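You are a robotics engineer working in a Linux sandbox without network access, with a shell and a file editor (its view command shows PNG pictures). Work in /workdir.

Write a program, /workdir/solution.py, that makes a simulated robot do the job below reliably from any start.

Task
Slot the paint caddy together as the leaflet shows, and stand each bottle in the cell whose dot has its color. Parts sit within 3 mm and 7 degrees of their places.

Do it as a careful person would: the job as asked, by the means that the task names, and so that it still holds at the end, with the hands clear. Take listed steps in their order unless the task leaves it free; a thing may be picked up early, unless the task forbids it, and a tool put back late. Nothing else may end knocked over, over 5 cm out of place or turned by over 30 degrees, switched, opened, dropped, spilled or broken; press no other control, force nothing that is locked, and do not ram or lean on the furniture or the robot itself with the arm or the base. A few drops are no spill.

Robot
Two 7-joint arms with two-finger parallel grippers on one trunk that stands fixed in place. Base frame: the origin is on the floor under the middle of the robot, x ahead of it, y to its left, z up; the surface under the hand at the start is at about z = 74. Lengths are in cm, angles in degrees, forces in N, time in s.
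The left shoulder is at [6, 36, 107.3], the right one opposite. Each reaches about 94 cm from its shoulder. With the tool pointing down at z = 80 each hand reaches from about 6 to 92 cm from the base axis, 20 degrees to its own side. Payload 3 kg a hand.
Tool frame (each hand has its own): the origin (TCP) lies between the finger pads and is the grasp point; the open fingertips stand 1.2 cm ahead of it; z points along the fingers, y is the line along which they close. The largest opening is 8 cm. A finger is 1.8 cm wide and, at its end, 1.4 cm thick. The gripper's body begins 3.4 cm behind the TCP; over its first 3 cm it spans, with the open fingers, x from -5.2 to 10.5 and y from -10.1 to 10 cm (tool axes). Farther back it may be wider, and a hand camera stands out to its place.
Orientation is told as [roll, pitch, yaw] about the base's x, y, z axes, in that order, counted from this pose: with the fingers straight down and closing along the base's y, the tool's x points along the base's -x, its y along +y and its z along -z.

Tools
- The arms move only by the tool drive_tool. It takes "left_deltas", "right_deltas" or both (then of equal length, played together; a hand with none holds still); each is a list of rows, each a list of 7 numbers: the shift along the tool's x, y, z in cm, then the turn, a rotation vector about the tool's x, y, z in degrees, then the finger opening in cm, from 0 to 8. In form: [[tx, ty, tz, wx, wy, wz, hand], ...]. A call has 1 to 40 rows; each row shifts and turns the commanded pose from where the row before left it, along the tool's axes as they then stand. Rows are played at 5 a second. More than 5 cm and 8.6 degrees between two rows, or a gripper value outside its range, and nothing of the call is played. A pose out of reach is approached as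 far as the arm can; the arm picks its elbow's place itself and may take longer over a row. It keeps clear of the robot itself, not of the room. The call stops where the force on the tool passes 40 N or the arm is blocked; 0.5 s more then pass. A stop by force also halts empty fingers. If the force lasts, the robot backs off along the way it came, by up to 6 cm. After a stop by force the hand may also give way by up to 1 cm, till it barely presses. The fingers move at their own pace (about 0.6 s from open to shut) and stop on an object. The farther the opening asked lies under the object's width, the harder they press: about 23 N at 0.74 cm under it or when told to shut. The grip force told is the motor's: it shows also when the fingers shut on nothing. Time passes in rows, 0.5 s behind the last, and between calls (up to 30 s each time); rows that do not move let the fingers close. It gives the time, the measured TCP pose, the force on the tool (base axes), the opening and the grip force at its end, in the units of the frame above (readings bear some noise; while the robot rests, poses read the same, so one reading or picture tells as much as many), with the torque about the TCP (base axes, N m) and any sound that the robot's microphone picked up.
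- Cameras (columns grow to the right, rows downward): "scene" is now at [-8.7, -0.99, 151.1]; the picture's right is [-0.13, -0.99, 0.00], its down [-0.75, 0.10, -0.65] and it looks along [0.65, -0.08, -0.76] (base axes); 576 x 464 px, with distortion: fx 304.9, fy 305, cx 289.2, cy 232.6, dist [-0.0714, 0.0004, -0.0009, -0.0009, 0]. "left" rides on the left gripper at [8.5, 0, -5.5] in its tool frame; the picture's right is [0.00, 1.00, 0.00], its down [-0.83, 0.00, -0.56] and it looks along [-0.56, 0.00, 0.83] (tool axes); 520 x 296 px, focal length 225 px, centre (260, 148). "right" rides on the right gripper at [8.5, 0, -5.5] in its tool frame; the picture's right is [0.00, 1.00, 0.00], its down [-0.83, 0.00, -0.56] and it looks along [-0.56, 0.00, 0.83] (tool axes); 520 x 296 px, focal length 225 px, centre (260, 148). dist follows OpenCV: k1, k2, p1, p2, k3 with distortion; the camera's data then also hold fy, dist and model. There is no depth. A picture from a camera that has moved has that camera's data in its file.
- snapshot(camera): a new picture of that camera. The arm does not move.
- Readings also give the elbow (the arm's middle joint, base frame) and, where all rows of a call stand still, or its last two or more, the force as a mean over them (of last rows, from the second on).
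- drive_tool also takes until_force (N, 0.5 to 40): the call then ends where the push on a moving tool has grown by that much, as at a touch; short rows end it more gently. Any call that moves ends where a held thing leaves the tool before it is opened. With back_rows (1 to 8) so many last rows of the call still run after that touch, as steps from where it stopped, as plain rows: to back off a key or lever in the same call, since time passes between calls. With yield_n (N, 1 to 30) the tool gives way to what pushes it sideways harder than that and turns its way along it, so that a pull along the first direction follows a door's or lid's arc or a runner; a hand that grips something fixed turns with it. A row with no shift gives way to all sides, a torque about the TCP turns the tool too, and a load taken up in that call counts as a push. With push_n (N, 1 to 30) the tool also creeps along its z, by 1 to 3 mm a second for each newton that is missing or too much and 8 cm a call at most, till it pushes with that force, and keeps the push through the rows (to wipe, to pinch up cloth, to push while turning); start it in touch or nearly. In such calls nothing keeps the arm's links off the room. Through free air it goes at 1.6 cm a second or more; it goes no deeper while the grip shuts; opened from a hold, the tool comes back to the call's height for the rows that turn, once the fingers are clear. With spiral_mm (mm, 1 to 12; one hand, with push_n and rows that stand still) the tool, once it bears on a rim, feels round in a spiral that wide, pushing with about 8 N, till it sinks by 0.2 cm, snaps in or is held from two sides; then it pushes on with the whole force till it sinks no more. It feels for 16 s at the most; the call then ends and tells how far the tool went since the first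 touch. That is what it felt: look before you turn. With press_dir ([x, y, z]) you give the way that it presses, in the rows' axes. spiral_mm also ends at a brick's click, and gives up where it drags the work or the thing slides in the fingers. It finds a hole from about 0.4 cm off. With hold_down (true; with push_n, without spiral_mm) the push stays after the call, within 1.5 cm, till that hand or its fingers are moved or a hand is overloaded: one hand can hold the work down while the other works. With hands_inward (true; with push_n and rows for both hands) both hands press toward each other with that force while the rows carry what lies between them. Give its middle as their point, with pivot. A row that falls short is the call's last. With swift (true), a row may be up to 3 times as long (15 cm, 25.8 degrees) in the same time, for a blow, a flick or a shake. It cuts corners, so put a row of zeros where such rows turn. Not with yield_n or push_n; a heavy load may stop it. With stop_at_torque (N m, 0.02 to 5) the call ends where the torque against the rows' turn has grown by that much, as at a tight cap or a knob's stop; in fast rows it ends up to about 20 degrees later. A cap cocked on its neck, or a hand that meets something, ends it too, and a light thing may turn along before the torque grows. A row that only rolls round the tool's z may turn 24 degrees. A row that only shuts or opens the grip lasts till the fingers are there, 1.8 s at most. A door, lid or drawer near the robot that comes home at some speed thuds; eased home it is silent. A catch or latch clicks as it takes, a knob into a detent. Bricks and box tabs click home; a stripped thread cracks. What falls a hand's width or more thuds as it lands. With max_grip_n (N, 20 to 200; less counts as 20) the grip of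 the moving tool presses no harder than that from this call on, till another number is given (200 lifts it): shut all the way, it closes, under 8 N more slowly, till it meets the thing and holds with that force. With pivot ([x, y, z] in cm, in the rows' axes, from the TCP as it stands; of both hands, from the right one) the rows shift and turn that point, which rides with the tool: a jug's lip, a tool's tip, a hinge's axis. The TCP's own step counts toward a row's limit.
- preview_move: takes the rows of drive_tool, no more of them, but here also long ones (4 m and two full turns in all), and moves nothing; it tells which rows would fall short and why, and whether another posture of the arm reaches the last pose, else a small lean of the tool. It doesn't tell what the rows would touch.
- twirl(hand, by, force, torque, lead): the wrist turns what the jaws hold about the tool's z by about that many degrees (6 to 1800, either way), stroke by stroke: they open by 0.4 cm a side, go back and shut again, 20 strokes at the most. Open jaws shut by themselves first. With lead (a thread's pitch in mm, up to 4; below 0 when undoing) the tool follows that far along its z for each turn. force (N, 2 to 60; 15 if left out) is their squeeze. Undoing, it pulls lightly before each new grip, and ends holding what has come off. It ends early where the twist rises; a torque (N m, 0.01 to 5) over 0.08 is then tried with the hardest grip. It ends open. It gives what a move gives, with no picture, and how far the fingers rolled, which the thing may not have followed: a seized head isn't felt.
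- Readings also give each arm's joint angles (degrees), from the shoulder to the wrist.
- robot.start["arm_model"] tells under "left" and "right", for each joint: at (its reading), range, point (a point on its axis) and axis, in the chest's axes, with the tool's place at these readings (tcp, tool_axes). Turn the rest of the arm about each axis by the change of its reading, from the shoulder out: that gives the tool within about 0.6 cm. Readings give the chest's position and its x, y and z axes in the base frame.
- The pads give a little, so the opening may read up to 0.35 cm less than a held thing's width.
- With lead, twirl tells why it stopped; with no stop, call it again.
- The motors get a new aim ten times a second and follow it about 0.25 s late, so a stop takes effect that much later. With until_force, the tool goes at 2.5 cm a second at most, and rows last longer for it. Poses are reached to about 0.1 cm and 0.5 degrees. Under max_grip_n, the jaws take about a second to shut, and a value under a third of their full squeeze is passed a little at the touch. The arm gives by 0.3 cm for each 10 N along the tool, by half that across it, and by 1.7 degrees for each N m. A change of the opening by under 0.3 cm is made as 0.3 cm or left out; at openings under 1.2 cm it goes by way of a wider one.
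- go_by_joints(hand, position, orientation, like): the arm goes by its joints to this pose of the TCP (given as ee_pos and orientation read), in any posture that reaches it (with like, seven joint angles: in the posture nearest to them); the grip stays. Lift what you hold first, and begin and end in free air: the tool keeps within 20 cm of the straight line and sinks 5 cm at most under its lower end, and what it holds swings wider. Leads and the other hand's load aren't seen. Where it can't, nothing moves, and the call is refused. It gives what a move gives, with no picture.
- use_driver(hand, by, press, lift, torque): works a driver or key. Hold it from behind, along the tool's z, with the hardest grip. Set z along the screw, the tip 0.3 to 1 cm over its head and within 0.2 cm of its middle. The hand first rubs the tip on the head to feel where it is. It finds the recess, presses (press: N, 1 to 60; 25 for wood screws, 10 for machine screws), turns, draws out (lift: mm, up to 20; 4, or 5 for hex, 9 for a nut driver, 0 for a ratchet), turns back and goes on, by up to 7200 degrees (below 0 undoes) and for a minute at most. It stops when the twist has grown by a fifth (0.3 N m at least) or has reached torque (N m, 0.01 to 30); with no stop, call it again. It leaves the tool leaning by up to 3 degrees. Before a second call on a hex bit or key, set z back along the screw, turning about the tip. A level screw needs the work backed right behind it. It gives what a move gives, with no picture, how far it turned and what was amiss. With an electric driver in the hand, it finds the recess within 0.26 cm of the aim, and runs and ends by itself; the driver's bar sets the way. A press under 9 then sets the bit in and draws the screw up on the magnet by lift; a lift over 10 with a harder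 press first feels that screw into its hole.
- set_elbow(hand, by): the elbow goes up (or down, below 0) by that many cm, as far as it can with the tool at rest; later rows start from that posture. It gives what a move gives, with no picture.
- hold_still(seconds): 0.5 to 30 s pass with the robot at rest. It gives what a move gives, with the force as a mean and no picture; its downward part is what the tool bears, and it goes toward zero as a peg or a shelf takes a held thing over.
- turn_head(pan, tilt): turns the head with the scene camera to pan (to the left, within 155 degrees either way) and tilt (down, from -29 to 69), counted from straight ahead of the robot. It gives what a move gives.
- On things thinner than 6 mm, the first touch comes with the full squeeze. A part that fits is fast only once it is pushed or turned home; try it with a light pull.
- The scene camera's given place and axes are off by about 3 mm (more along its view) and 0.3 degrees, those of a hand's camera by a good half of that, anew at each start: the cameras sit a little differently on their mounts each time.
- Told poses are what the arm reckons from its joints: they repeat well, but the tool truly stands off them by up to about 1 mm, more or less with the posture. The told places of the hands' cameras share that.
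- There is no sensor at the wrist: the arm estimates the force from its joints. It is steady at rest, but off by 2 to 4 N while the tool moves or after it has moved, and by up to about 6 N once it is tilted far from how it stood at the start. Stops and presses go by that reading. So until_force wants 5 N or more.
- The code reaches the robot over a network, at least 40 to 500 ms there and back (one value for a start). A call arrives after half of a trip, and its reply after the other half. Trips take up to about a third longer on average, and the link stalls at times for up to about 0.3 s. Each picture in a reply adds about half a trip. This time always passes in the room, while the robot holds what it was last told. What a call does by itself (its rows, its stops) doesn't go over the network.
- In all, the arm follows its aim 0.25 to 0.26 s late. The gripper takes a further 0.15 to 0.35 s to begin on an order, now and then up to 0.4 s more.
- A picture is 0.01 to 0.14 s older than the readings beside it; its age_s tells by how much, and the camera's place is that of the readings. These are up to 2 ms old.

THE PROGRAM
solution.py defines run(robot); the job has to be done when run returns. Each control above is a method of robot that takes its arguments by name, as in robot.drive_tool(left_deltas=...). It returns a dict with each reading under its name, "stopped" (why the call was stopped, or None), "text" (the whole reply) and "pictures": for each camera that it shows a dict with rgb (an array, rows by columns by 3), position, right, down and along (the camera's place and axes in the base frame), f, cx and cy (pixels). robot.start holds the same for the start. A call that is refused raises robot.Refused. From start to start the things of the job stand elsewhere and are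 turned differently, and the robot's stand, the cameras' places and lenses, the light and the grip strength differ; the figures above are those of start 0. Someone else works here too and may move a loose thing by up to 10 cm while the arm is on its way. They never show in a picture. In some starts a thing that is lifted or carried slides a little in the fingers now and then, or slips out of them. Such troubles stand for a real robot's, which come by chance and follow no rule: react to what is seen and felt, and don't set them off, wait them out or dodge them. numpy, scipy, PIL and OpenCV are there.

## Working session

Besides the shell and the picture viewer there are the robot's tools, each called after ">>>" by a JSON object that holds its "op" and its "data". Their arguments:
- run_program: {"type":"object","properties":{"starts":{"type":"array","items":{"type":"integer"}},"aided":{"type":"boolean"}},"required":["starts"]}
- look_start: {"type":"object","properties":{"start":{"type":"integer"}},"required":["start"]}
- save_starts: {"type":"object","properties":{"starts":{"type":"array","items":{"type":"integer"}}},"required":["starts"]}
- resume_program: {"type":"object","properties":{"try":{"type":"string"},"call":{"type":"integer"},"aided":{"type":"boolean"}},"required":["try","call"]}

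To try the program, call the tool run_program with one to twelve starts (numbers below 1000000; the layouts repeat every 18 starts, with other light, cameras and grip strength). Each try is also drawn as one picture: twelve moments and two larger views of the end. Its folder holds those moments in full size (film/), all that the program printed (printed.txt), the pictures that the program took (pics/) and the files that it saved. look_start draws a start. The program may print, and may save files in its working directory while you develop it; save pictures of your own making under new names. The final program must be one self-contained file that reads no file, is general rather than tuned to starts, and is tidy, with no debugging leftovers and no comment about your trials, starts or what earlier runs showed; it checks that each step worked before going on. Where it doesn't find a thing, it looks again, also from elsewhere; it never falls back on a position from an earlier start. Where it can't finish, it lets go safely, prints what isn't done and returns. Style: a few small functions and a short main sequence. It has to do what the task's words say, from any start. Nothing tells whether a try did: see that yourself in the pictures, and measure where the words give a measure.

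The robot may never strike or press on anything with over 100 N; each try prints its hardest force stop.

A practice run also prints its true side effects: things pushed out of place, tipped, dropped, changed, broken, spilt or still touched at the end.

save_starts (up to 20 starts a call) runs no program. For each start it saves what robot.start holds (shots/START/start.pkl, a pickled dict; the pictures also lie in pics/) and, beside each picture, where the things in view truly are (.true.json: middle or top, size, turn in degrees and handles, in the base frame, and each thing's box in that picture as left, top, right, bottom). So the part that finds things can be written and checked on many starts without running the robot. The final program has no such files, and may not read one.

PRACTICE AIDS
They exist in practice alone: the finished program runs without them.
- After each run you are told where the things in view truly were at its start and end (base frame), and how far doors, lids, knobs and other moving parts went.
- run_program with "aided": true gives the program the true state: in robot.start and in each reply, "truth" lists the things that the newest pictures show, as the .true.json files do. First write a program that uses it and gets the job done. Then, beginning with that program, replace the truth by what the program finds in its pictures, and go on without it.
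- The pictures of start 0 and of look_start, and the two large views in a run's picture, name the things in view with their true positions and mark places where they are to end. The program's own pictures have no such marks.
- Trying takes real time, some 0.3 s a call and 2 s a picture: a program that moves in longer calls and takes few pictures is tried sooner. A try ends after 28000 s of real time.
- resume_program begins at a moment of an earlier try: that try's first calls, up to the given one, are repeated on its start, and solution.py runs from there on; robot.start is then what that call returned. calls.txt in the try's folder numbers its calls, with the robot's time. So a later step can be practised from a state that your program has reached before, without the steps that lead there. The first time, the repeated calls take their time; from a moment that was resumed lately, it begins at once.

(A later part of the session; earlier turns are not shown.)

```bash
cd /workdir && cat dev/p5_hand.py dev/p6_bench.py
```

```text
# ---------------------------------------------------------------- the hands

def shell(*spans, step):
    """Points on the faces of a box."""
    points = block(*spans, step=step)
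    return points[np.any(np.isclose(points[..., None], np.array(spans)), (1, 2))]


BODY = np.vstack([shell(*box, step=0.7) for box in (
    ((-1.8, 1.8), (-10, 10), (-6, -3.4)), ((-3, 3), (-10, 10), (-10, -6)), ((-5.2, -2.8), (-1.6, 1.6), (-8.3, -4.2)),
    ((3, 8), (-1.5, 1.5), (-10, -6.4)), ((7.6, 11), (-2.2, 2.2), (-8.3, -4.8)), ((-6, 6), (-6, 6), (-14, -11)))])
JAW = np.vstack([shell(*box, step=0.4) for box in (
    ((-0.9, 0.9), (0, 1.4), (-0.6, 1.2)), ((-1, 1), (0.5, 2.1), (-2, -0.6)), ((-1.2, 1.2), (0.5, 2.8), (-3.4, -2)))])


WRIST = np.vstack([ring(6 * np.sin(a), int(28 * np.sin(a)), -6 * np.cos(a)) for a in np.linspace(0.15, 1.5, 7)])


def hand_cloud(opening):
    return np.vstack([BODY] + [(JAW + Y * opening / 2) * (1, sign, 1) for sign in (1, -1)])


def tool(x, y, z, yaw=0.0, pitch=0.0):
    return flat(x, y, z, yaw) @ spin(Y, pitch) @ DOWN


class Relief:
    """A map of how high some things reach, widened and raised by each of three margins."""

    def __init__(self, things, ground=MAT):
        heights = np.full(PLAN.shape[:2], ground, np.float32)
        for cloud in (thing.cloud for thing in things):
            np.maximum.at(heights, self.cells(cloud), cloud[:, 2])
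        discs = {m: cv2.getStructuringElement(cv2.MORPH_ELLIPSE, (2 * round(m / CELL) + 1,) * 2) for m in (0.2, 0.6, 1.6)}
        self.maps = {margin: cv2.dilate(heights, disc) + margin for margin, disc in discs.items()}

    @staticmethod
    def cells(points):
        return tuple(np.clip((points[:, :2] - PLAN[0, 0, :2]) / CELL + 0.5, 0, np.subtract(PLAN.shape[:2], 1)).astype(int).T)

    def depths(self, points, margin):
        """How far each point has to rise to keep that margin."""
        return self.maps[margin][self.cells(points)] - points[:, 2]

    def lift(self, points, margin):
        return self.depths(points, margin).max()

    def crowding(self, points):
        """A cost for coming near the things; infinite for touching them."""
        if self.lift(points, 0.2) > 0:
            return np.inf
        return 2 * np.clip(self.lift(points, 0.6), 0, 1) + 0.5 * np.clip(self.lift(points, 1.6), 0, 1)


class Hand:
    """One arm with its gripper and camera."""

    def __init__(self, robot, side):
        self.robot, self.side, self.sign = robot, side, 1 if side == 'left' else -1
        self.reply, self.opening, self.mount, self.gain = robot.start, 8.0, np.eye(4), 1.0
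        self.pose, self.failed, self.stuck = self.measured, [], False
        self.load, self.taken, self.change, self.origin = None, None, None, None
        joint = self.reply['arm_model'][side]['point'][0]
        self.shoulder = self.reply['chest position'] + joint @ np.array(self.reply['chest axes'])

    @property
    def measured(self):
        T = np.eye(4)
        T[:3, :3] = Rotation.from_euler('xyz', self.reply[self.side + '_orientation'], degrees=True).as_matrix()
        return shifted(T @ DOWN, self.reply[self.side + '_ee_pos'])

    @property
    def width(self):
        return self.reply[self.side + '_width']

    @property
    def joints(self):
        return self.reply[self.side + '_joint angles']

    @property
    def held(self):
        return Thing(self.load.shape, self.pose @ self.load.pose)

    def angles(self, T):
        """A tool pose's tilt as a rotation vector, its yaw, and the yaw in the middle of the wrist's range."""
        tilt = unit(np.cross(T[:3, 2], Z)) * np.degrees(np.arccos(np.clip(-T[2, 2], -1, 1)))
        way = T[:3, 3] - self.shoulder
        middle = np.degrees(np.arctan2(way[1], way[0])) - 45 * self.sign
        return tilt, middle + (yaw_of(pose(turn=-tilt) @ T @ DOWN) - middle + 180) % 360 - 180, middle

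    def stretch(self, T, rise=8):
        """How far the wrist is from the shoulder at a tool pose, or on rising from it."""
        arms = T[:3, 3] - 21 * T[:3, 2] + np.outer((0, rise), Z) - self.shoulder
        return np.hypot(arms @ T[:3, 2], norm(np.cross(arms, T[:3, 2])) - 8.8).max()

    def bend(self, T):
        """About how far the fingers point below the line of the forearm at a tool pose."""
        out = unit((T[:3, 3] - self.shoulder) * (1, 1, 0))
        lean = np.arctan2(T[:3, 2] @ out, -T[2, 2])
        arm = T[:3, 3] - 21 * T[:3, 2] - 8.8 * (np.cos(lean) * out + np.sin(lean) * Z) - self.shoulder
        corner = np.arccos(min((arm @ arm + 39.3 ** 2 - 32.7 ** 2) / (2 * 39.3 * norm(arm)), 1))
        return 78 - np.degrees(lean + corner - np.arcsin(arm[2] / norm(arm)))

    def cloud(self, T, points):
        """Points told in the tool's frame, and the underside of the wrist and forearm, at a tool pose."""
        arm = T[:3, 3] - 21 * T[:3, 2] - self.shoulder
        arm -= 8.8 * unit(arm - arm @ T[:3, 2] * T[:3, 2])
        elbow = arm / 2 + Z * np.sqrt(max(36 ** 2 - arm @ arm / 4, 0))
        return np.vstack([apply(T, points)] + [self.shoulder + at + WRIST for at in np.linspace(arm, elbow, 8)[:4]])

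    def effort(self, T):
        """A cost for reaching a tool pose: higher where that has gone wrong before, infinite out of reach."""
        stretch, bend, (_, yaw, middle) = self.stretch(T), self.bend(T), self.angles(T)
        doubts = sum(np.abs(T - failed)[:3, :3].max() < 0.15 and norm((T - failed)[:3, 3]) < 2 for failed in self.failed)
        if not 30 < stretch < 71.5 or abs(yaw - middle) > 148 or bend < -23 or doubts > 2:
            return np.inf
        return (max(stretch - 66, 0) ** 2 / 8 + stretch / 50 + max(25 - bend, 0) / 8 + ((yaw - middle) / 150) ** 2
                + 8 * T[2, 1] ** 2 + 3 * doubts)

    def within_reach(self, T):
        """A tool pose, leant outward as far as it takes to reach it."""
        axis = unit(np.cross(T[:3, 3] - self.shoulder, Z)) @ T[:3, :3]
        poses = [T @ spin(axis, lean) for lean in range(0, 31, 3)]
        return next((T for T in poses if self.stretch(T, 0) < 70.5), poses[-1])

    def order(self, control, **arguments):
        try:
            self.reply = control(**arguments)
        except self.robot.Refused as refusal:
            self.pose = self.measured
            raise Trouble(f'the {self.side} arm refused a move') from refusal

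    def drive(self, rows, **options):
        """Plays rows and tells why they were cut short, if they were."""
        for k in range(0, len(rows), 40):
            part = [[float(v) for v in (*row, self.opening)] for row in rows[k:k + 40]]
            self.order(self.robot.drive_tool, **{self.side + '_deltas': part}, **options)
            if self.reply['stopped']:
                self.pose = self.measured
                break
        if self.load and self.width < 0.15:
            name, self.load = self.load.shape.name, None
            raise Trouble(f'the {name} slipped out of the fingers')
        return self.reply['stopped']

    def move(self, *goals, step=4.0, until_force=None):
        """Goes straight from goal to goal. With until_force, tells whether a touch ended the move."""
        rows = []
        for goal in goals:
            shift, turn = goal[:3, 3] - self.pose[:3, 3], turn_of(inv(self.pose) @ goal)
            count = int(np.ceil(max(norm(shift) / step, norm(turn) / max(2 * step, 3), 1e-3)))
            rows += [np.r_[shift @ (self.pose @ pose(turn=turn * k / count))[:3, :3], turn] / count for k in range(count)]
            self.pose = goal
        if until_force and self.drive(rows, until_force=until_force):
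            return True
        if not until_force and self.drive(rows + [np.zeros(6)] * 2):
            raise Trouble(f'the {self.side} hand was stopped on its way')
        if norm(self.measured[:3, 3] - self.pose[:3, 3]) > 1.5:
            self.pose, self.stuck = self.measured, True
            raise Trouble(f'the {self.side} hand did not get where it should')
        return False

    def travel(self, goal, relief):
        """Goes up, across and down to a goal, clear of what the relief holds; a load goes low and slowly."""
        a, b = (np.r_[T[:3, 3], np.hstack(self.angles(T)[:2])] for T in (self.pose, goal))
        count = int(max(norm((b - a)[:2]) / 3, norm((b - a)[3:]) / 7)) + 2
        path = [pose(s[:3], s[3:6]) @ spin(Z, s[6]) @ DOWN for s in np.linspace(a, b, count)]
        points = np.vstack([hand_cloud(max(self.opening, self.width))] + ([self.load.cloud] if self.load else []))
        needs = [T[2, 3] + relief.lift(self.cloud(T, points), 1.6) for T in path]
        needs = maximum_filter1d(needs, 3) + 0.8 if self.load else np.full(count, max(needs))
        arch = np.minimum(np.maximum.accumulate(needs), np.maximum.accumulate(needs[::-1])[::-1])
        heights = np.maximum(arch, np.linspace(a[2], b[2], count))
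        path = [self.within_reach(shifted(T, Z * (z - T[2, 3]))) for T, z in zip(path, heights)]
        for leg in np.array_split(path + [goal], int(norm((b - a)[3:]) / 50) + 1):
            self.raise_elbow()
            self.move(*leg, step=self.load.shape.pace if self.load else 4)

    def raise_elbow(self):
        """Brings the elbow back up once it has swung aside, toward the wall or the other arm."""
        axis = unit(self.pose[:3, 3] - 21 * self.pose[:3, 2] - self.shoulder)
        aside, elbow = unit(np.cross(axis, Z)), self.reply[self.side + '_elbow'] - self.shoulder
        if abs(elbow @ aside) > 0.25 * elbow @ np.cross(aside, axis):
            self.order(self.robot.set_elbow, hand=self.side, by=30)

    def unwind(self, relief):
        """Brings an empty arm that is stuck, or whose joints have wound up, back to an easy posture."""
        if (self.stuck or abs(self.joints[2]) > 55 or abs(self.joints[4]) > 100) and not self.load:
            goal = tool(59, 30 * self.sign, 110)
            with suppress(Trouble):
                self.travel(goal, relief)
            note('  unwind', self.side, self.joints, self.pose[:3, 3])  # DEV
            self.order(self.robot.go_by_joints, hand=self.side, position=goal[:3, 3].tolist(),
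                       orientation=[0, 0, 0], like=[5, 0, 0, 120, 0, 60, 5])
            self.pose, self.stuck = self.measured, False

    def grip(self, opening):
        self.opening = opening
        self.drive([np.zeros(6)])

    def look(self):
        view = View(self.robot.snapshot(camera=self.side)['pictures'][self.side], self.mount, self.gain, self.width)
        self.pose = view.tool
        return view


# ---------------------------------------------------------------- what is known of the table

# Where the hands look from: which hand, the tool's place from the base's middle, its height, yaw and pitch.
OVER_TABLE = ((0, -4, 2, 100, 0, -10), (0, 0, 24, 100, 75, 0), (0, -4, 27, 100, 0, 0), (0, 0, 32, 100, -80, 0),
              (1, -12, 0, 104, 0, 10), (1, 2, -4, 100, 90, 0), (1, -12, -22, 104, 0, 10), (1, 4, -24, 104, 0, 0),
              (1, 4, -42, 104, 0, 0), (1, -10, -42, 104, 0, 10))
# The shapes to search for, and whether they lie.
STANCES = (HANDLE, False), (DIVIDER, False), (SIDE, False), (BOTTLE, False), (BOTTLE, True)


class Bench:
    """The caddy as far as it is built, the parts that are still loose, and the two hands."""

    def __init__(self, robot):
        self.hands = Hand(robot, 'left'), Hand(robot, 'right')
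        self.base, self.home, self.dots, self.area = None, np.zeros(3), None, None
        self.loose, self.filled, self.racks, self.leaflets, self.phantoms = [], [], [], [], []
        self.first_views, self.known = {}, False
        self.seats = ([Thing(DIVIDER, flat(0, y, -GROOVE)) for y in SLOTS[::-1]]
                      + [Thing(SIDE, flat(x, 0, 0, 90)) for x in (PITCH, -PITCH)] + [Thing(HANDLE, flat(0, 0, 0, 90))]
                      + [Thing(BOTTLE, flat(x, y, 0)) for x, y in CELLS])

    def seated(self, seat):
        return Thing(seat.shape, self.base @ seat.pose)

    def caddy(self, *but):
        return [Thing(BASE, self.base)] + [self.seated(seat) for seat in self.filled if seat not in but]

    def things(self, *but):
        return self.caddy(*but) + [thing for thing in self.leaflets + self.racks + self.loose if thing not in but]

    def open_seats(self, shape=None):
        return [seat for seat in self.seats if seat not in self.filled and shape in (None, seat.shape)]

    def missing(self, shape=None):
        about = self.loose + [hand.load for hand in self.hands if hand.load]
        return len(self.open_seats(shape)) - sum(shape in (None, thing.shape) for thing in about)

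    def inside(self, point):
        """How far a point lies inside the rectangle that the parts on the mat took up at first."""
        return np.min(np.minimum(point[..., :2] - self.area[0], self.area[1] - point[..., :2]), -1)

    def relief(self, *but):
        """The heights of all else, where a part whose place is not known may be anywhere."""
        if not self.known:
            return Relief([], FLOOR + HANDLE.height)
        lost = [FLOOR + shape.height for shape, _ in STANCES if self.missing(shape) > 0]
        return Relief(self.things(*but), max(lost, default=MAT))

    def other(self, hand):
        return self.hands[hand is self.hands[0]]

    def park(self, hand):
        goal = tool(41, self.home[1] + 45 * hand.sign, 108)
        if norm(hand.pose[:3, 3] - goal[:3, 3]) > 1:
            hand.unwind(self.relief())
            hand.travel(goal, self.relief())

    def call(self, hand, goal):
        """Brings a hand to a goal, with the other one out of the way."""
        self.park(self.other(hand))
        hand.unwind(self.relief())
        hand.travel(goal, self.relief())

    def look_from(self, hand, x, y, z, yaw=0.0, pitch=0.0):
        """A view from a place told from where the base was at first, or from as near to it as the arm comes."""
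        goal = tool(self.home[0] + x, self.home[1] + y, z, 0, pitch)
        middle = hand.angles(goal)[2]
        goal = tool(*goal[:3, 3], np.clip(yaw, middle - 140, middle + 140), pitch)
        while hand.stretch(goal) > 69:
            goal = shifted(goal, unit(hand.shoulder - goal[:3, 3]) * (1, 1, 0))
        self.call(hand, goal)
        return hand.look()

    def locate(self):
        """Finds the base from high up, and on it how each camera sits on its hand and how sharp it is."""
        for x in (46, 58, 36):
            for hand in self.hands:
                hand.travel(tool(x, 24 * hand.sign, 112), self.relief())
            share = self.find_caddy([hand.look() for hand in self.hands])
            note('base', rel(self.base), share)  # DEV
            if share > 0.5:
                break
        else:
            raise Trouble('the base was not found')
        self.home = self.base[:3, 3]
        for hand in self.hands[::-1]:
            views = [self.look_from(hand, -6, 0, 96, yaw) for yaw in (70 * hand.sign, -80 * hand.sign, 0)]
            hand.gain = np.clip(0.85 / np.mean([view.sharpness for view in views]), 1, 1.6) ** 1.3
            level = flat(*self.base[:2, 3], FLOOR, yaw_of(self.base))
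            self.base, share = fit([Thing(BASE, level)], views, [1, 1, 0, 0, 0, 3], spans=(6, 4, 2.5, 1.5, 1.5), mount=True)
            if share < 0.5:
                raise Trouble('the base was not seen clearly')
            hand.mount = inv(views[0].told) @ views[0].pose
            note('mount', rel(hand.mount), hand.gain, 'base', rel(self.base), share)  # DEV
        self.dots = dot_tints(self.base, views)

    def survey(self):
        """Looks over the table, checks what is built and finds the other parts; if need be from elsewhere too."""
        self.known, views, earlier = False, [], []
        if self.dots is None:
            self.locate()
        for shift in (0, 5, -4):
            more = [self.look_from(self.hands[k], x + shift, y - shift, *rest) for k, x, y, *rest in OVER_TABLE]
            views, earlier = views + more, earlier + self.first_views.get(shift, [None] * len(more))
            dump(self, views, earlier)  # DEV
            self.take_stock(views, earlier)
            if self.area is None:
                self.first_views[shift] = more
            if not self.missing():
                break
        self.known = True
        if self.area is None:
            self.map_table(views)

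    def map_table(self, views):
        """Notes what stays where it is: the area of the mat, the racks and the leaflet."""
        feet = np.vstack([thing.cloud for thing in self.things() if thing.upright and thing.pose[2, 3] > MAT - 0.4])
        self.area = feet[:, :2].min(0), feet[:, :2].max(0)
        self.racks = [Thing(Rack(thing.shape), flat(*thing.pose[:2, 3], MAT, yaw_of(thing.pose)))
                      for thing in self.loose if thing.shape is not BOTTLE]
        leaflet = Thing(LEAFLET, flat(self.home[0] + 23, self.home[1] + 21, TABLE))
        for spans in (((-5, 5), (0, 0), (-10, 10)), ((-0.3, 0.3), (-8, 8), (0, 0))):
            moves = np.array([flat(x, y, 0, yaw) for x, y, yaw in block(*spans, step=0.3)])
            leaflet = scan(leaflet, views, moves, self.things())[1]
        self.leaflets = [leaflet]
        note('leaflet', rel(leaflet.pose) - np.r_[self.home, 0, 0, 0])  # DEV

    def take_stock(self, views, earlier):
        """Forgets the parts that are no longer where they were, and searches for them."""
        self.find_caddy(views)
        seen = [(settle if thing.fallen else refine)(thing, views, self.things(thing)) for thing in self.loose]
        note('loose', ' '.join('%s%.2f' % (t.shape.name[0], s) for s, t in seen))  # DEV
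        self.loose = [thing for sure, thing in seen if sure > 0.34]
        self.search(views, earlier)
        self.find_caddy(views)
        self.follow_caddy(views, self.loose)
        seen, missing = {seat: self.in_seat(seat, views) for seat in self.filled}, self.missing()
        note('seats', ' '.join('%s%.2f' % ('' if self.sits(t, seat) else '!' + str(rel(inv(self.seated(seat).pose) @ t.pose)), s) for seat, (s, t) in seen.items()))  # DEV
        for seat, (sure, thing) in seen.items():
            if sure < 0.22:
                self.filled.remove(seat)
            elif not self.sits(thing, seat) and not self.locked(seat):
                self.filled.remove(seat)
                self.loose.append(thing)
        if self.missing() > missing:
            self.search(views, earlier)
        self.match_paints(views)

    def find_caddy(self, views):
        """Finds the caddy where it was, or else anywhere. Gives the share of its outline that shows."""
        def fitted(base):
            parts = [Thing(BASE, base)] + [Thing(seat.shape, base @ seat.pose) for seat in self.filled]
            return fit(parts, views, [1, 1, 0.1, 0, 0, 3], self.loose, spans=(6, 4, 2, 1.5))

        results = [(None, -1) if self.base is None else fitted(self.base)]
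        if results[0][1] < 0.5:
            results += [fitted(T) for level in (FLOOR, FLOOR + SIDE.height) for T in guesses(BASE, views, (), level, False)]
        base, share = max(results, key=lambda result: result[1])
        self.base = base if share > 0.25 or self.base is None else self.base
        note('find_caddy', self.base[:3, 3], ' '.join('%.2f' % r[1] for r in results))  # DEV
        return share

    def in_seat(self, seat, views):
        """How surely the views show a part in or just over a seat, and the part where they show it."""
        if seat.shape is BOTTLE:
            moves = shifts(block((-0.3, 0.3), (-0.3, 0.3), (0, 0), step=0.15))
        else:
            rises, leans = np.arange(0, 1.7, 0.2), range(-9, 10, 3) if seat.shape is DIVIDER else [0]
            moves = np.array([pose(Z * (a + b) / 2, (lean, np.degrees((a - b) / seat.shape.length), 0))
                              for a, b, lean in itertools.product(rises, rises, leans)])
        costs = 0.08 * moves[:, 2, 3] + 0.2 * np.abs(moves[:, 2, 1])
        sure, thing = scan(self.seated(seat), views, moves, self.things(seat), costs)
        surer, settled = settle(thing, views, self.things(seat))
        return (surer, settled) if surer > sure + 0.07 else (sure, Thing(thing.shape, thing.pose, fallen=True))

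    def locked(self, seat):
        """Whether other parts in the caddy keep this one from being taken out."""
        return any(other.shape is not DIVIDER and (seat.shape is DIVIDER or other.shape is BOTTLE) for other in self.filled)

    def search(self, views, earlier):
        """Finds the missing parts on the table, and once the work has begun also wherever they may have fallen."""
        def on_level(level, shape, lying):
            found = candidates(shape, self.missing(shape) + (14 if level == MAT else 4), views, self.things(), level, lying)
            return [(sure - 0.04 - 0.1 * lying, thing) for sure, thing in found
                    if shape is BOTTLE or abs(thing.middle[0] - self.home[0]) < 17]

        def wanted():
            return ((shape, lying) for shape, lying in STANCES if self.missing(shape) > 0)

        doubtful, least = [], 0.39 - 0.003 * len(views)
        for stance in wanted():
            found = on_level(MAT, *stance)
            self.accept(found, 0.48 if self.racks else least)
            doubtful += found
        if self.missing() and self.racks:
            sketches = [Sketch(view, self.things(), before) for view, before in zip(views, earlier)]
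            lines = lines_in(sketches, lambda points: (self.inside(points) > -14)
                             & (points[:, 2] - MAT < np.maximum(18 + 3 * self.inside(points), 4)))
            found = [self.in_seat(seat, views) for seat in self.open_seats() if self.missing(seat.shape) > 0]
            found += [result for shape, lying in wanted() if not lying for result in strays(shape, sketches, lines, self.things())]
            self.accept(found, 0.55)
            found += [result for stance in wanted() for level in (FLOOR, FLOOR + NOTCH, FLOOR + SIDE.height)
                      for result in on_level(level, *stance)]
            self.accept(found + doubtful, least)

    def doubt(self, thing):
        """How much less a find counts: if a closer look did not bear it out before, or if it rests on nothing known."""
        ground = MAT if not self.racks or self.inside(thing.middle) > -8 else TABLE
        floats = thing.cloud[:, 2].min() > ground + 0.5 and all(
            other.shape.gap(apply(inv(other.pose), thing.cloud[::3])).min() > 0.7 for other in self.things())
        return 0.15 * floats + 0.1 * sum(overlap(thing, [phantom]) for phantom in self.phantoms)

    def accept(self, found, least):
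        """Adds the surest of some finds to the loose parts."""
        found = sorted(((sure - self.doubt(thing), thing) for sure, thing in found), key=lambda result: -result[0])
        took = []  # DEV
        for sure, thing in found:
            if sure > least and self.missing(thing.shape) > 0 and not overlap(thing, self.things()):
                self.loose.append(thing)
                took.append(thing)  # DEV
                if self.racks: note('  found', thing.shape.name, '%.2f' % sure, thing.middle - self.home, thing.pose[:3, 2], thing.pose[:3, 1], true_error(thing))  # DEV
        note('accept', found and found[0][1].shape.name, ' '.join('%s%.2f' % ('*' * (t in took), s) for s, t in found[:len(took) + 3]))  # DEV

    def match_paints(self, views):
        """Gives each loose bottle the open cell whose dot is most like its paint."""
        tints = {thing: paint(thing, views, self.things(thing)) for thing in self.loose if thing.shape is BOTTLE}
        bottles, seats = [thing for thing in tints if tints[thing] is not None], self.open_seats(BOTTLE)
        if bottles:
            dots = self.dots[[self.seats[-len(CELLS):].index(seat) for seat in seats]]
            unlike = norm(np.array([tints[bottle][:4] for bottle in bottles])[:, None] - dots)
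            for i, j in zip(*linear_sum_assignment(unlike ** 2)):
                bottles[i].seat = seats[j]
            note('paints', [(self.seats.index(b.seat) - 9, *(b.middle - self.base[:3, 3])[:2].round().astype(int).tolist()) for b in bottles], unlike[linear_sum_assignment(unlike ** 2)])  # DEV
        for thing, seat in itertools.product(list(self.loose), self.open_seats()):
            if thing.shape is seat.shape and (thing.shape is not BOTTLE or thing.seat is seat) and self.sits(thing, seat):
                self.loose.remove(thing)
                self.filled.append(seat)

    def sits(self, thing, seat):
        """Whether a thing is home in a seat."""
        T = inv(self.seated(seat).pose) @ thing.pose
        if thing.shape is BOTTLE:
            return norm(T[:2, 3]) < 1 and abs(T[2, 3]) < 0.5 and T[2, 2] > 0.99
        return norm(T[:3, 3]) < 0.3 and abs(T[2, 0]) * thing.shape.length < 0.4 and min(abs(T[0, 0]), T[2, 2]) > 0.996

    def follow_caddy(self, views, others):
        """Corrects the caddy's pose by some views."""
        self.base = flat(*self.base[:2, 3], FLOOR, yaw_of(self.base))
        T, share = fit(self.caddy(), views, [0.4, 0.4, 0.12, 0.15, 0.15, 1], others)
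        note('  caddy', rel(inv(self.base) @ T), '%.2f n %d' % (share, fit.n))  # DEV
        if share < 0.3:
            raise Trouble('the caddy is not where it was')
        self.base = T
```

```bash
cd /workdir && cat dev/p7_plan.py
```

```text
# ---------------------------------------------------------------- planning a grip

# A grip: the tool's pose in a thing's frame, the width held, the room to spare on the way in,
# and how much deeper the fingers go if they meet nothing.
Grip = namedtuple('Grip', 'cost pose width slack sink', defaults=[0.0])
Plan = namedtuple('Plan', 'cost hand grip start goal')
SPOTS = {BOTTLE: [0], DIVIDER: [0, 2.2, -2.2], SIDE: [0, 4.4, -4.4, 8.8, -8.8], HANDLE: [0, 4.5, -4.5]}
# Where a plate can be held between two edges: how far from its middle, and the edges' heights.
BANDS = {DIVIDER: [(2.2, 0, 5.6), (4.6, 0, 5.6)], SIDE: [(0, 0, 4.8), (4.4, 0, 4.8), (8.8, 0, 4.8)],
         HANDLE: [(0, 13, 14.6), (2, 13, 14.6), (11.4, 0, 4.8)]}
TILTS, FLIPS = range(-48, 49, 12), (np.eye(4), spin(Z, 180))


def top_grips(shape, spots=()):
    """The ways to hold a thing by its top."""
    depth, width = (0.6, 2.5) if shape is BOTTLE else (0.8, THICK)
    return [Grip(abs(x) / 5 + (tilt / 20) ** 2, pose((x, 0, shape.height - depth), Y * tilt) @ DOWN, width, 2.0)
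            for x in (*SPOTS[shape], *spots) for tilt in TILTS]


def tight_grips(shape):
    """The ways to hold a thing by its top, with those for where there is little room for the fingers."""
    grips = top_grips(shape, (4.6, -4.6) if shape is DIVIDER else ())
    return grips + [Grip(grip.cost + 4 + 4 * rise, shifted(grip.pose, Z * rise), grip.width, 1.0, rise)
                    for grip in grips if grip.pose[2, 2] < -0.97 for rise in (0, 0.7, 1.4)]


def body_grips(heights, tilts, flips):
    """Ways to hold a bottle by its body, with the wrist leaning toward the cap by tilt."""
    return [Grip(abs(height - 4.2) / 2 + (tilt / 20) ** 2, pose(Z * height, Y * (tilt + 90)) @ flip @ pose(-0.35 * Z), 3.4, 1.4)
            for height in heights for tilt in tilts for flip in flips]


def stray_grips(shape):
    """The ways to hold a plate other than by its top: by two edges, or by its faces from an end or from below."""
    grips = []
    for (x, low, high), sign, flip in itertools.product(BANDS[shape], (1, -1), FLIPS):
        T, cost, width = pose((sign * x, 0, (low + high) / 2), X * 90) @ flip, x / 5, high - low
        grips += [Grip(cost + 2 + abs(roll) / 4, T @ spin(X, roll) @ pose(Z * (width * abs(roll) / 115 - 1.25)), width, 0.9, 0.8)
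                  for roll in range(-18, 19, 6)]
        grips += [Grip(cost + (tilt / 20) ** 2, T @ spin(Y, tilt) @ pose(-0.4 * Z), width, 0.9 if low else 2.0)
                  for tilt in TILTS[::2]]
    rims = [(shape.length / 5, pose((shape.length / 2 - 0.8, 0, 3.2), Y * -90))]
    rims += [(abs(x) / 5, pose((x, 0, 0.8))) for x in SPOTS[shape]]
    return grips + [Grip(cost + (tilt / 20) ** 2, T @ spin(Y, tilt) @ flip, THICK, 2.0)
                    for cost, T in rims for tilt in TILTS[::2] for flip in FLIPS]


def alike(shape, T):
    """The poses in which a thing looks the same."""
    return [T @ spin(Z, yaw) for yaw in range(0, 360, 180 if shape is not BOTTLE else 30 if T[2, 2] > 0.9 else 10)]


def starts_of(thing):
    """The poses in which a thing can be taken; a standing plate may be pulled a little askew, at a cost."""
    top = pose(Z * thing.shape.height)
    leans = (0, 4, -4, 7, -7, 10, -10) if thing.upright and thing.shape is not BOTTLE else (0,)
    return [(abs(lean), T @ top @ spin(X, lean) @ inv(top)) for T in alike(thing.shape, thing.pose) for lean in leans]


def way_out(T):
    """The steepest way along which open fingers at a tool pose slide off what lies between them."""
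    return unit(Z - T[2, 1] * T[:3, 1])


def movable(bench, but):
    return [thing for thing in bench.loose if thing.shape is BOTTLE and thing.upright and thing is not but]


def cost_of(choice):
    return choice[0]


class Room:
    """The room that a hand has to move one thing. Standing bottles can be set aside, at a cost."""

    def __init__(self, bench, thing):
        self.fixed = Relief(bench.things(thing, *movable(bench, thing)), min(MAT, thing.cloud[:, 2].min()))
        self.bottles = Relief(movable(bench, thing), TABLE - 2)

    def cheapest(self, hand, grip, poses, slack):
        """Of a thing's poses, which come with costs, the one in which the hand holds it most easily."""
        best, cloud = (np.inf, None), hand_cloud(grip.width + slack)
        downward = [(cost + hand.effort(T @ grip.pose), T) for cost, T in poses if (T @ grip.pose)[2, 2] < -0.5]
        for cost, T in sorted(downward, key=cost_of):
            if cost >= best[0]:
                break
            points = hand.cloud(T @ grip.pose, cloud)
            cost += self.fixed.crowding(points) + (8 if self.bottles.lift(points, 0.6) > 0 else self.bottles.crowding(points))
            best = min(best, (cost, T), key=cost_of)
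        return best


def fits(shape, grip):
    """Whether the hand's body keeps off the thing that it holds."""
    return shape.gap(apply(grip.pose, BODY)).min() > 0.4


def plan(bench, thing, grips, goals):
    """The cheapest way to take a thing to one of the goals, which come with costs."""
    room, starts, best = Room(bench, thing), starts_of(thing), Plan(np.inf, None, None, None, None)
    for grip, hand in itertools.product(sorted(grips, key=cost_of), bench.hands):
        if grip.cost < best.cost and fits(thing.shape, grip):
            pick, start = room.cheapest(hand, grip, starts, grip.slack)
            if grip.cost + pick < best.cost:
                put, goal = room.cheapest(hand, grip, goals, 0.6)
                best = min(best, Plan(grip.cost + pick + put, hand, grip, start, goal), key=cost_of)
    if best.hand is None:
        raise NoWay(f'no hand can move the {thing.shape.name} as it should')
    return best


def meeting(bench, relief, shape, first, second):
    """The best pose in the air, with its cost, at which a plate passes from one plan's hand to another's."""
    a, b = first.grip.pose[:3, 2], second.grip.pose[:3, 2]
    between = frames((first.grip.pose + second.grip.pose)[None, :3, 3] / 2, a + b, a - b)[0]
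    best = np.inf, None
    for x, y, yaw, pitch in itertools.product((-9, 0, 8), (24, 12, 0), (0, 30, -30), (0, 18)):
        T = tool(bench.home[0] + x, bench.home[1] + y, MAT, 0, pitch) @ spin(Z, -yaw - 90 - 90 * first.hand.sign) @ inv(between)
        points = [way.hand.cloud(T @ way.grip.pose, BODY[::5]) for way in (first, second)]
        rise = relief.lift(np.vstack([apply(T, shape.cloud[::9]), *points]), 1.6) + 2
        T = shifted(T, Z * rise)
        best = min(best, (rise / 5 + sum(way.hand.effort(T @ way.grip.pose) for way in (first, second)), T), key=cost_of)
    return best


def plan_passing(bench, plate):
    """Plans for one hand to pick a fallen plate up somehow, and for the other to take its top and rack it."""
    shape, room, relief, best = plate.shape, Room(bench, plate), bench.relief(plate), (np.inf,)
    starts, goals, wide = starts_of(plate), resting_goals(bench, plate), (4.6, -4.6) if shape is DIVIDER else ()
    firsts = [Plan(grip.cost + cost, hand, grip, start, None) for grip in stray_grips(shape) if fits(shape, grip)
              for hand in bench.hands for cost, start in [room.cheapest(hand, grip, starts, grip.slack)]]
    seconds = [Plan(grip.cost + cost, hand, grip, None, goal) for top in top_grips(shape, wide) for flip in FLIPS
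               for grip in [top._replace(pose=top.pose @ flip)] if fits(shape, grip)
               for hand in bench.hands for cost, goal in [room.cheapest(hand, grip, goals, 0.6)]]
    pairs = [(a.cost + b.cost, a, b) for a in firsts for b in seconds if a.hand is not b.hand and a.cost + b.cost < np.inf]
    near = cKDTree(hand_cloud(4))
    for cost, first, second in sorted(pairs, key=cost_of):
        if cost + 8 > best[0]:
            break
        gap = near.query(apply(inv(first.grip.pose) @ second.grip.pose, hand_cloud(2.6)[::3]), distance_upper_bound=3)[0].min()
        if gap > 2:
            extra, T = meeting(bench, relief, shape, first, second)
            best = min(best, (cost + extra, first._replace(goal=T), second._replace(start=T)), key=cost_of)
    if best[0] == np.inf:
        raise NoWay(f'no hand can pick the fallen {shape.name} up')
    return best[1:]


def in_the_way(bench, thing, way):
    """The loose bottles that the hand would touch where it takes or leaves a thing."""
    points = np.vstack([way.hand.cloud(T @ way.grip.pose, hand_cloud(way.grip.width + slack))
                        for T, slack in ((way.start, way.grip.slack), (way.goal, 0.6))])
    return [bottle for bottle in movable(bench, thing) if Relief([bottle], TABLE - 2).lift(points, 0.6) > 0]


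def free_spots(bench, thing, count):
    """Roomy places on the mat, with costs, best where both hands reach. The plates need room round the caddy."""
    offsets = grid(np.arange(-16, 17, 2.0), np.arange(-40, 41, 2.0), [0]).reshape(-1, 3)
    free = np.abs(offsets[:, 1]) > 23 if bench.open_seats(HANDLE) else (np.abs(offsets[:, 1]) > 17) | (offsets[:, 0] < -11)
    spots = bench.base[:3, 3] + offsets[free]
    spots = spots[bench.inside(spots) > 1]
    room = norm(np.vstack([other.cloud[::7] for other in bench.things(thing)])[:, None, :2] - spots[:, :2]).min(0)
    reach = np.max([norm((spots - hand.shoulder)[:, :2]) for hand in bench.hands], 0)
    costs = (np.maximum(12 - room, 0) + np.maximum(7 - bench.inside(spots), 0) / 2 + norm(spots - thing.middle) / 20
             + 8 * (thing.fallen and thing.upright) * (reach > 76))
    chosen = []
    for k in np.argsort(costs):
        if room[k] > 4 and len(chosen) < count and all(norm(spots[k] - spots[j]) > 3 for j in chosen):
            chosen.append(k)
    return [(costs[k], flat(*spots[k, :2], MAT)) for k in chosen]


def rack_spots(bench, plate):
    """The places in empty racks, with costs. A plate that is too long for a rack sticks out at one end."""
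    for rack in bench.racks:
        others, short = Relief(bench.things(plate, rack), TABLE - 2), rack.shape.plate.length < plate.shape.length
        for T in (rack.pose @ pose(X * x) for x in ((-2.3, 2.3) if short else (0,))):
            if others.lift(apply(T, plate.shape.cloud), 0.6) < 0:
                yield norm(rack.middle - plate.middle) / 20 + 2 * (rack.shape.plate is not plate.shape) + 3 * short, T


def resting_goals(bench, thing):
    """Where a thing can stand till it is needed: a bottle on the mat, a plate in an empty rack."""
    spots = free_spots(bench, thing, 6) if thing.shape is BOTTLE else rack_spots(bench, thing)
    return [(cost, T) for cost, spot in spots for T in alike(thing.shape, spot)]


def seat_goals(bench, seat):
    """The poses in which a thing may be let go in its seat; a bottle may slide the last bit down its cell."""
    drops = (0, 0.7, 1.4, 2.1) if seat.shape is BOTTLE else (0,)
    return [(drop, shifted(T, Z * drop)) for T in alike(seat.shape, bench.seated(seat).pose) for drop in drops]


def plan_standing(bench, bottle):
    """Plans to stand a bottle up with the hand aslant; where there is no room for that, to lay it in the open."""
    slanted = body_grips([6.5], [40, 45], FLIPS[:1])
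    if bench.inside(bottle.middle) > 0:
        with suppress(NoWay):
            return plan(bench, bottle, slanted, resting_goals(bench, bottle))
    others = Relief(bench.things(bottle))
    goals = [(cost, T @ LYING) for cost, spot in free_spots(bench, bottle, 5) for T in alike(BOTTLE, spot)
             if norm((spot[:3, 3] - bottle.middle)[:2]) > 2]
    goals = [(cost + min(hand.effort(T @ slanted[0].pose) for hand in bench.hands)
              + others.crowding(apply(T @ slanted[0].pose, BODY)), T) for cost, T in goals]
    grips = body_grips([4.2, 1.8, 6.5], TILTS, FLIPS)
    return plan(bench, bottle, grips + [Grip(grip.cost + 5, grip.pose @ pose(-0.8 * Z), grip.width, 1.0, 0.8) for grip in grips], goals)


def drags(bench, thing, centre):
    """The shifts, with costs, that take a lying thing to where it can be gripped, or at least further into the open."""
    others, cloud = bench.things(thing), thing.cloud[::3]
    raised, fixed = Relief(others, TABLE - 2), Room(bench, thing).fixed
    near = cKDTree(np.vstack([other.cloud[::5, :2] for other in others if other.cloud[:, 2].max() > cloud[:, 2].min() + 0.2]))
    grips = [grip for grip in stray_grips(thing.shape) if fits(thing.shape, grip)] if thing.shape in (SIDE, HANDLE) else []
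    hands = [apply(T, hand_cloud(grip.width + grip.slack)[::2]) for grip in grips for T in [thing.pose @ grip.pose]
             if T[2, 2] < -0.5 and min(hand.effort(T) for hand in bench.hands) < np.inf]
    steps = raised.depths(cloud, 0.2)
    give = steps[steps < 1.8].max(initial=0.2) + 0.15

    def rubbing(by):
        return np.sum(raised.depths(cloud + by, 0.2) > give)

    def openness(by):
        return np.minimum(near.query((cloud + by)[:, :2])[0], 8).mean()

    for way in ring(1, 24) @ spin(Z, 7.5 - yaw_of(bench.base))[:3, :3]:
        free = rubs = 0
        for length, by in enumerate(np.outer(range(1, 22), way), 1):
            if rubbing(by) > 1.5 * rubbing(0) or bench.inside(centre + by) < min(2, bench.inside(centre) - 0.5):
                break
            free = min(free + 1, 3) if any(fixed.lift(points + by, 0.2) < 0 for points in hands) else 0
            gain, rubs = openness(by) - openness(0), rubs + rubbing(by)
            if free or gain > 0.3:
                cost = length / 2 - 10 - 4 * free if free else length / 10 - 3 * gain
                yield cost + rubs / 20 + 6 * (raised.lift(cloud + by, 0.2) > -0.5), by


def plan_drag(bench, thing):
    """Plans for a fingertip to draw a thing that cannot be gripped where it lies into the open."""
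    if np.abs(thing.pose[2, ::2]).max() > 0.6 or BASE.gap(apply(inv(bench.base), thing.cloud)).min() < -0.35:
        raise NoWay(f'the {thing.shape.name} does not lie flat')
    room, best = Relief(bench.things(thing)), Plan(np.inf, None, None, None, None)
    centre = apply(thing.pose, Z * thing.shape.height * 0.42)
    top = thing.cloud[norm((thing.cloud - centre)[:, :2]) < 1.4, 2].max()
    sink = Z * (top - MAT - THICK) * (thing.shape is DIVIDER)
    for cost, by in sorted(drags(bench, thing, centre), key=cost_of):
        for hand, yaw, tilt in itertools.product(bench.hands, range(0, 360, 30), (0, 20)):
            tips = flat(*centre[:2], top + 0.1, yaw) @ spin(Y, -tilt) @ DOWN @ pose(-1.2 * Z - X * 0.9 * (tilt > 0))
            extra = tilt / 10 + max(hand.effort(T) for T in (tips, shifted(tips, by))) / 4 if cost < best.cost else np.inf
            if cost + extra < best.cost:
                points = hand.cloud(tips, BODY)
                extra += max(room.crowding(points + share * (by - sink)) for share in np.linspace(0, 1, 6))
                best = min(best, Plan(cost + extra, hand, None, tips, shifted(tips, by)), key=cost_of)
    if best.hand is None:
        raise NoWay(f'the {thing.shape.name} cannot be drawn into the open')
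    return best
```

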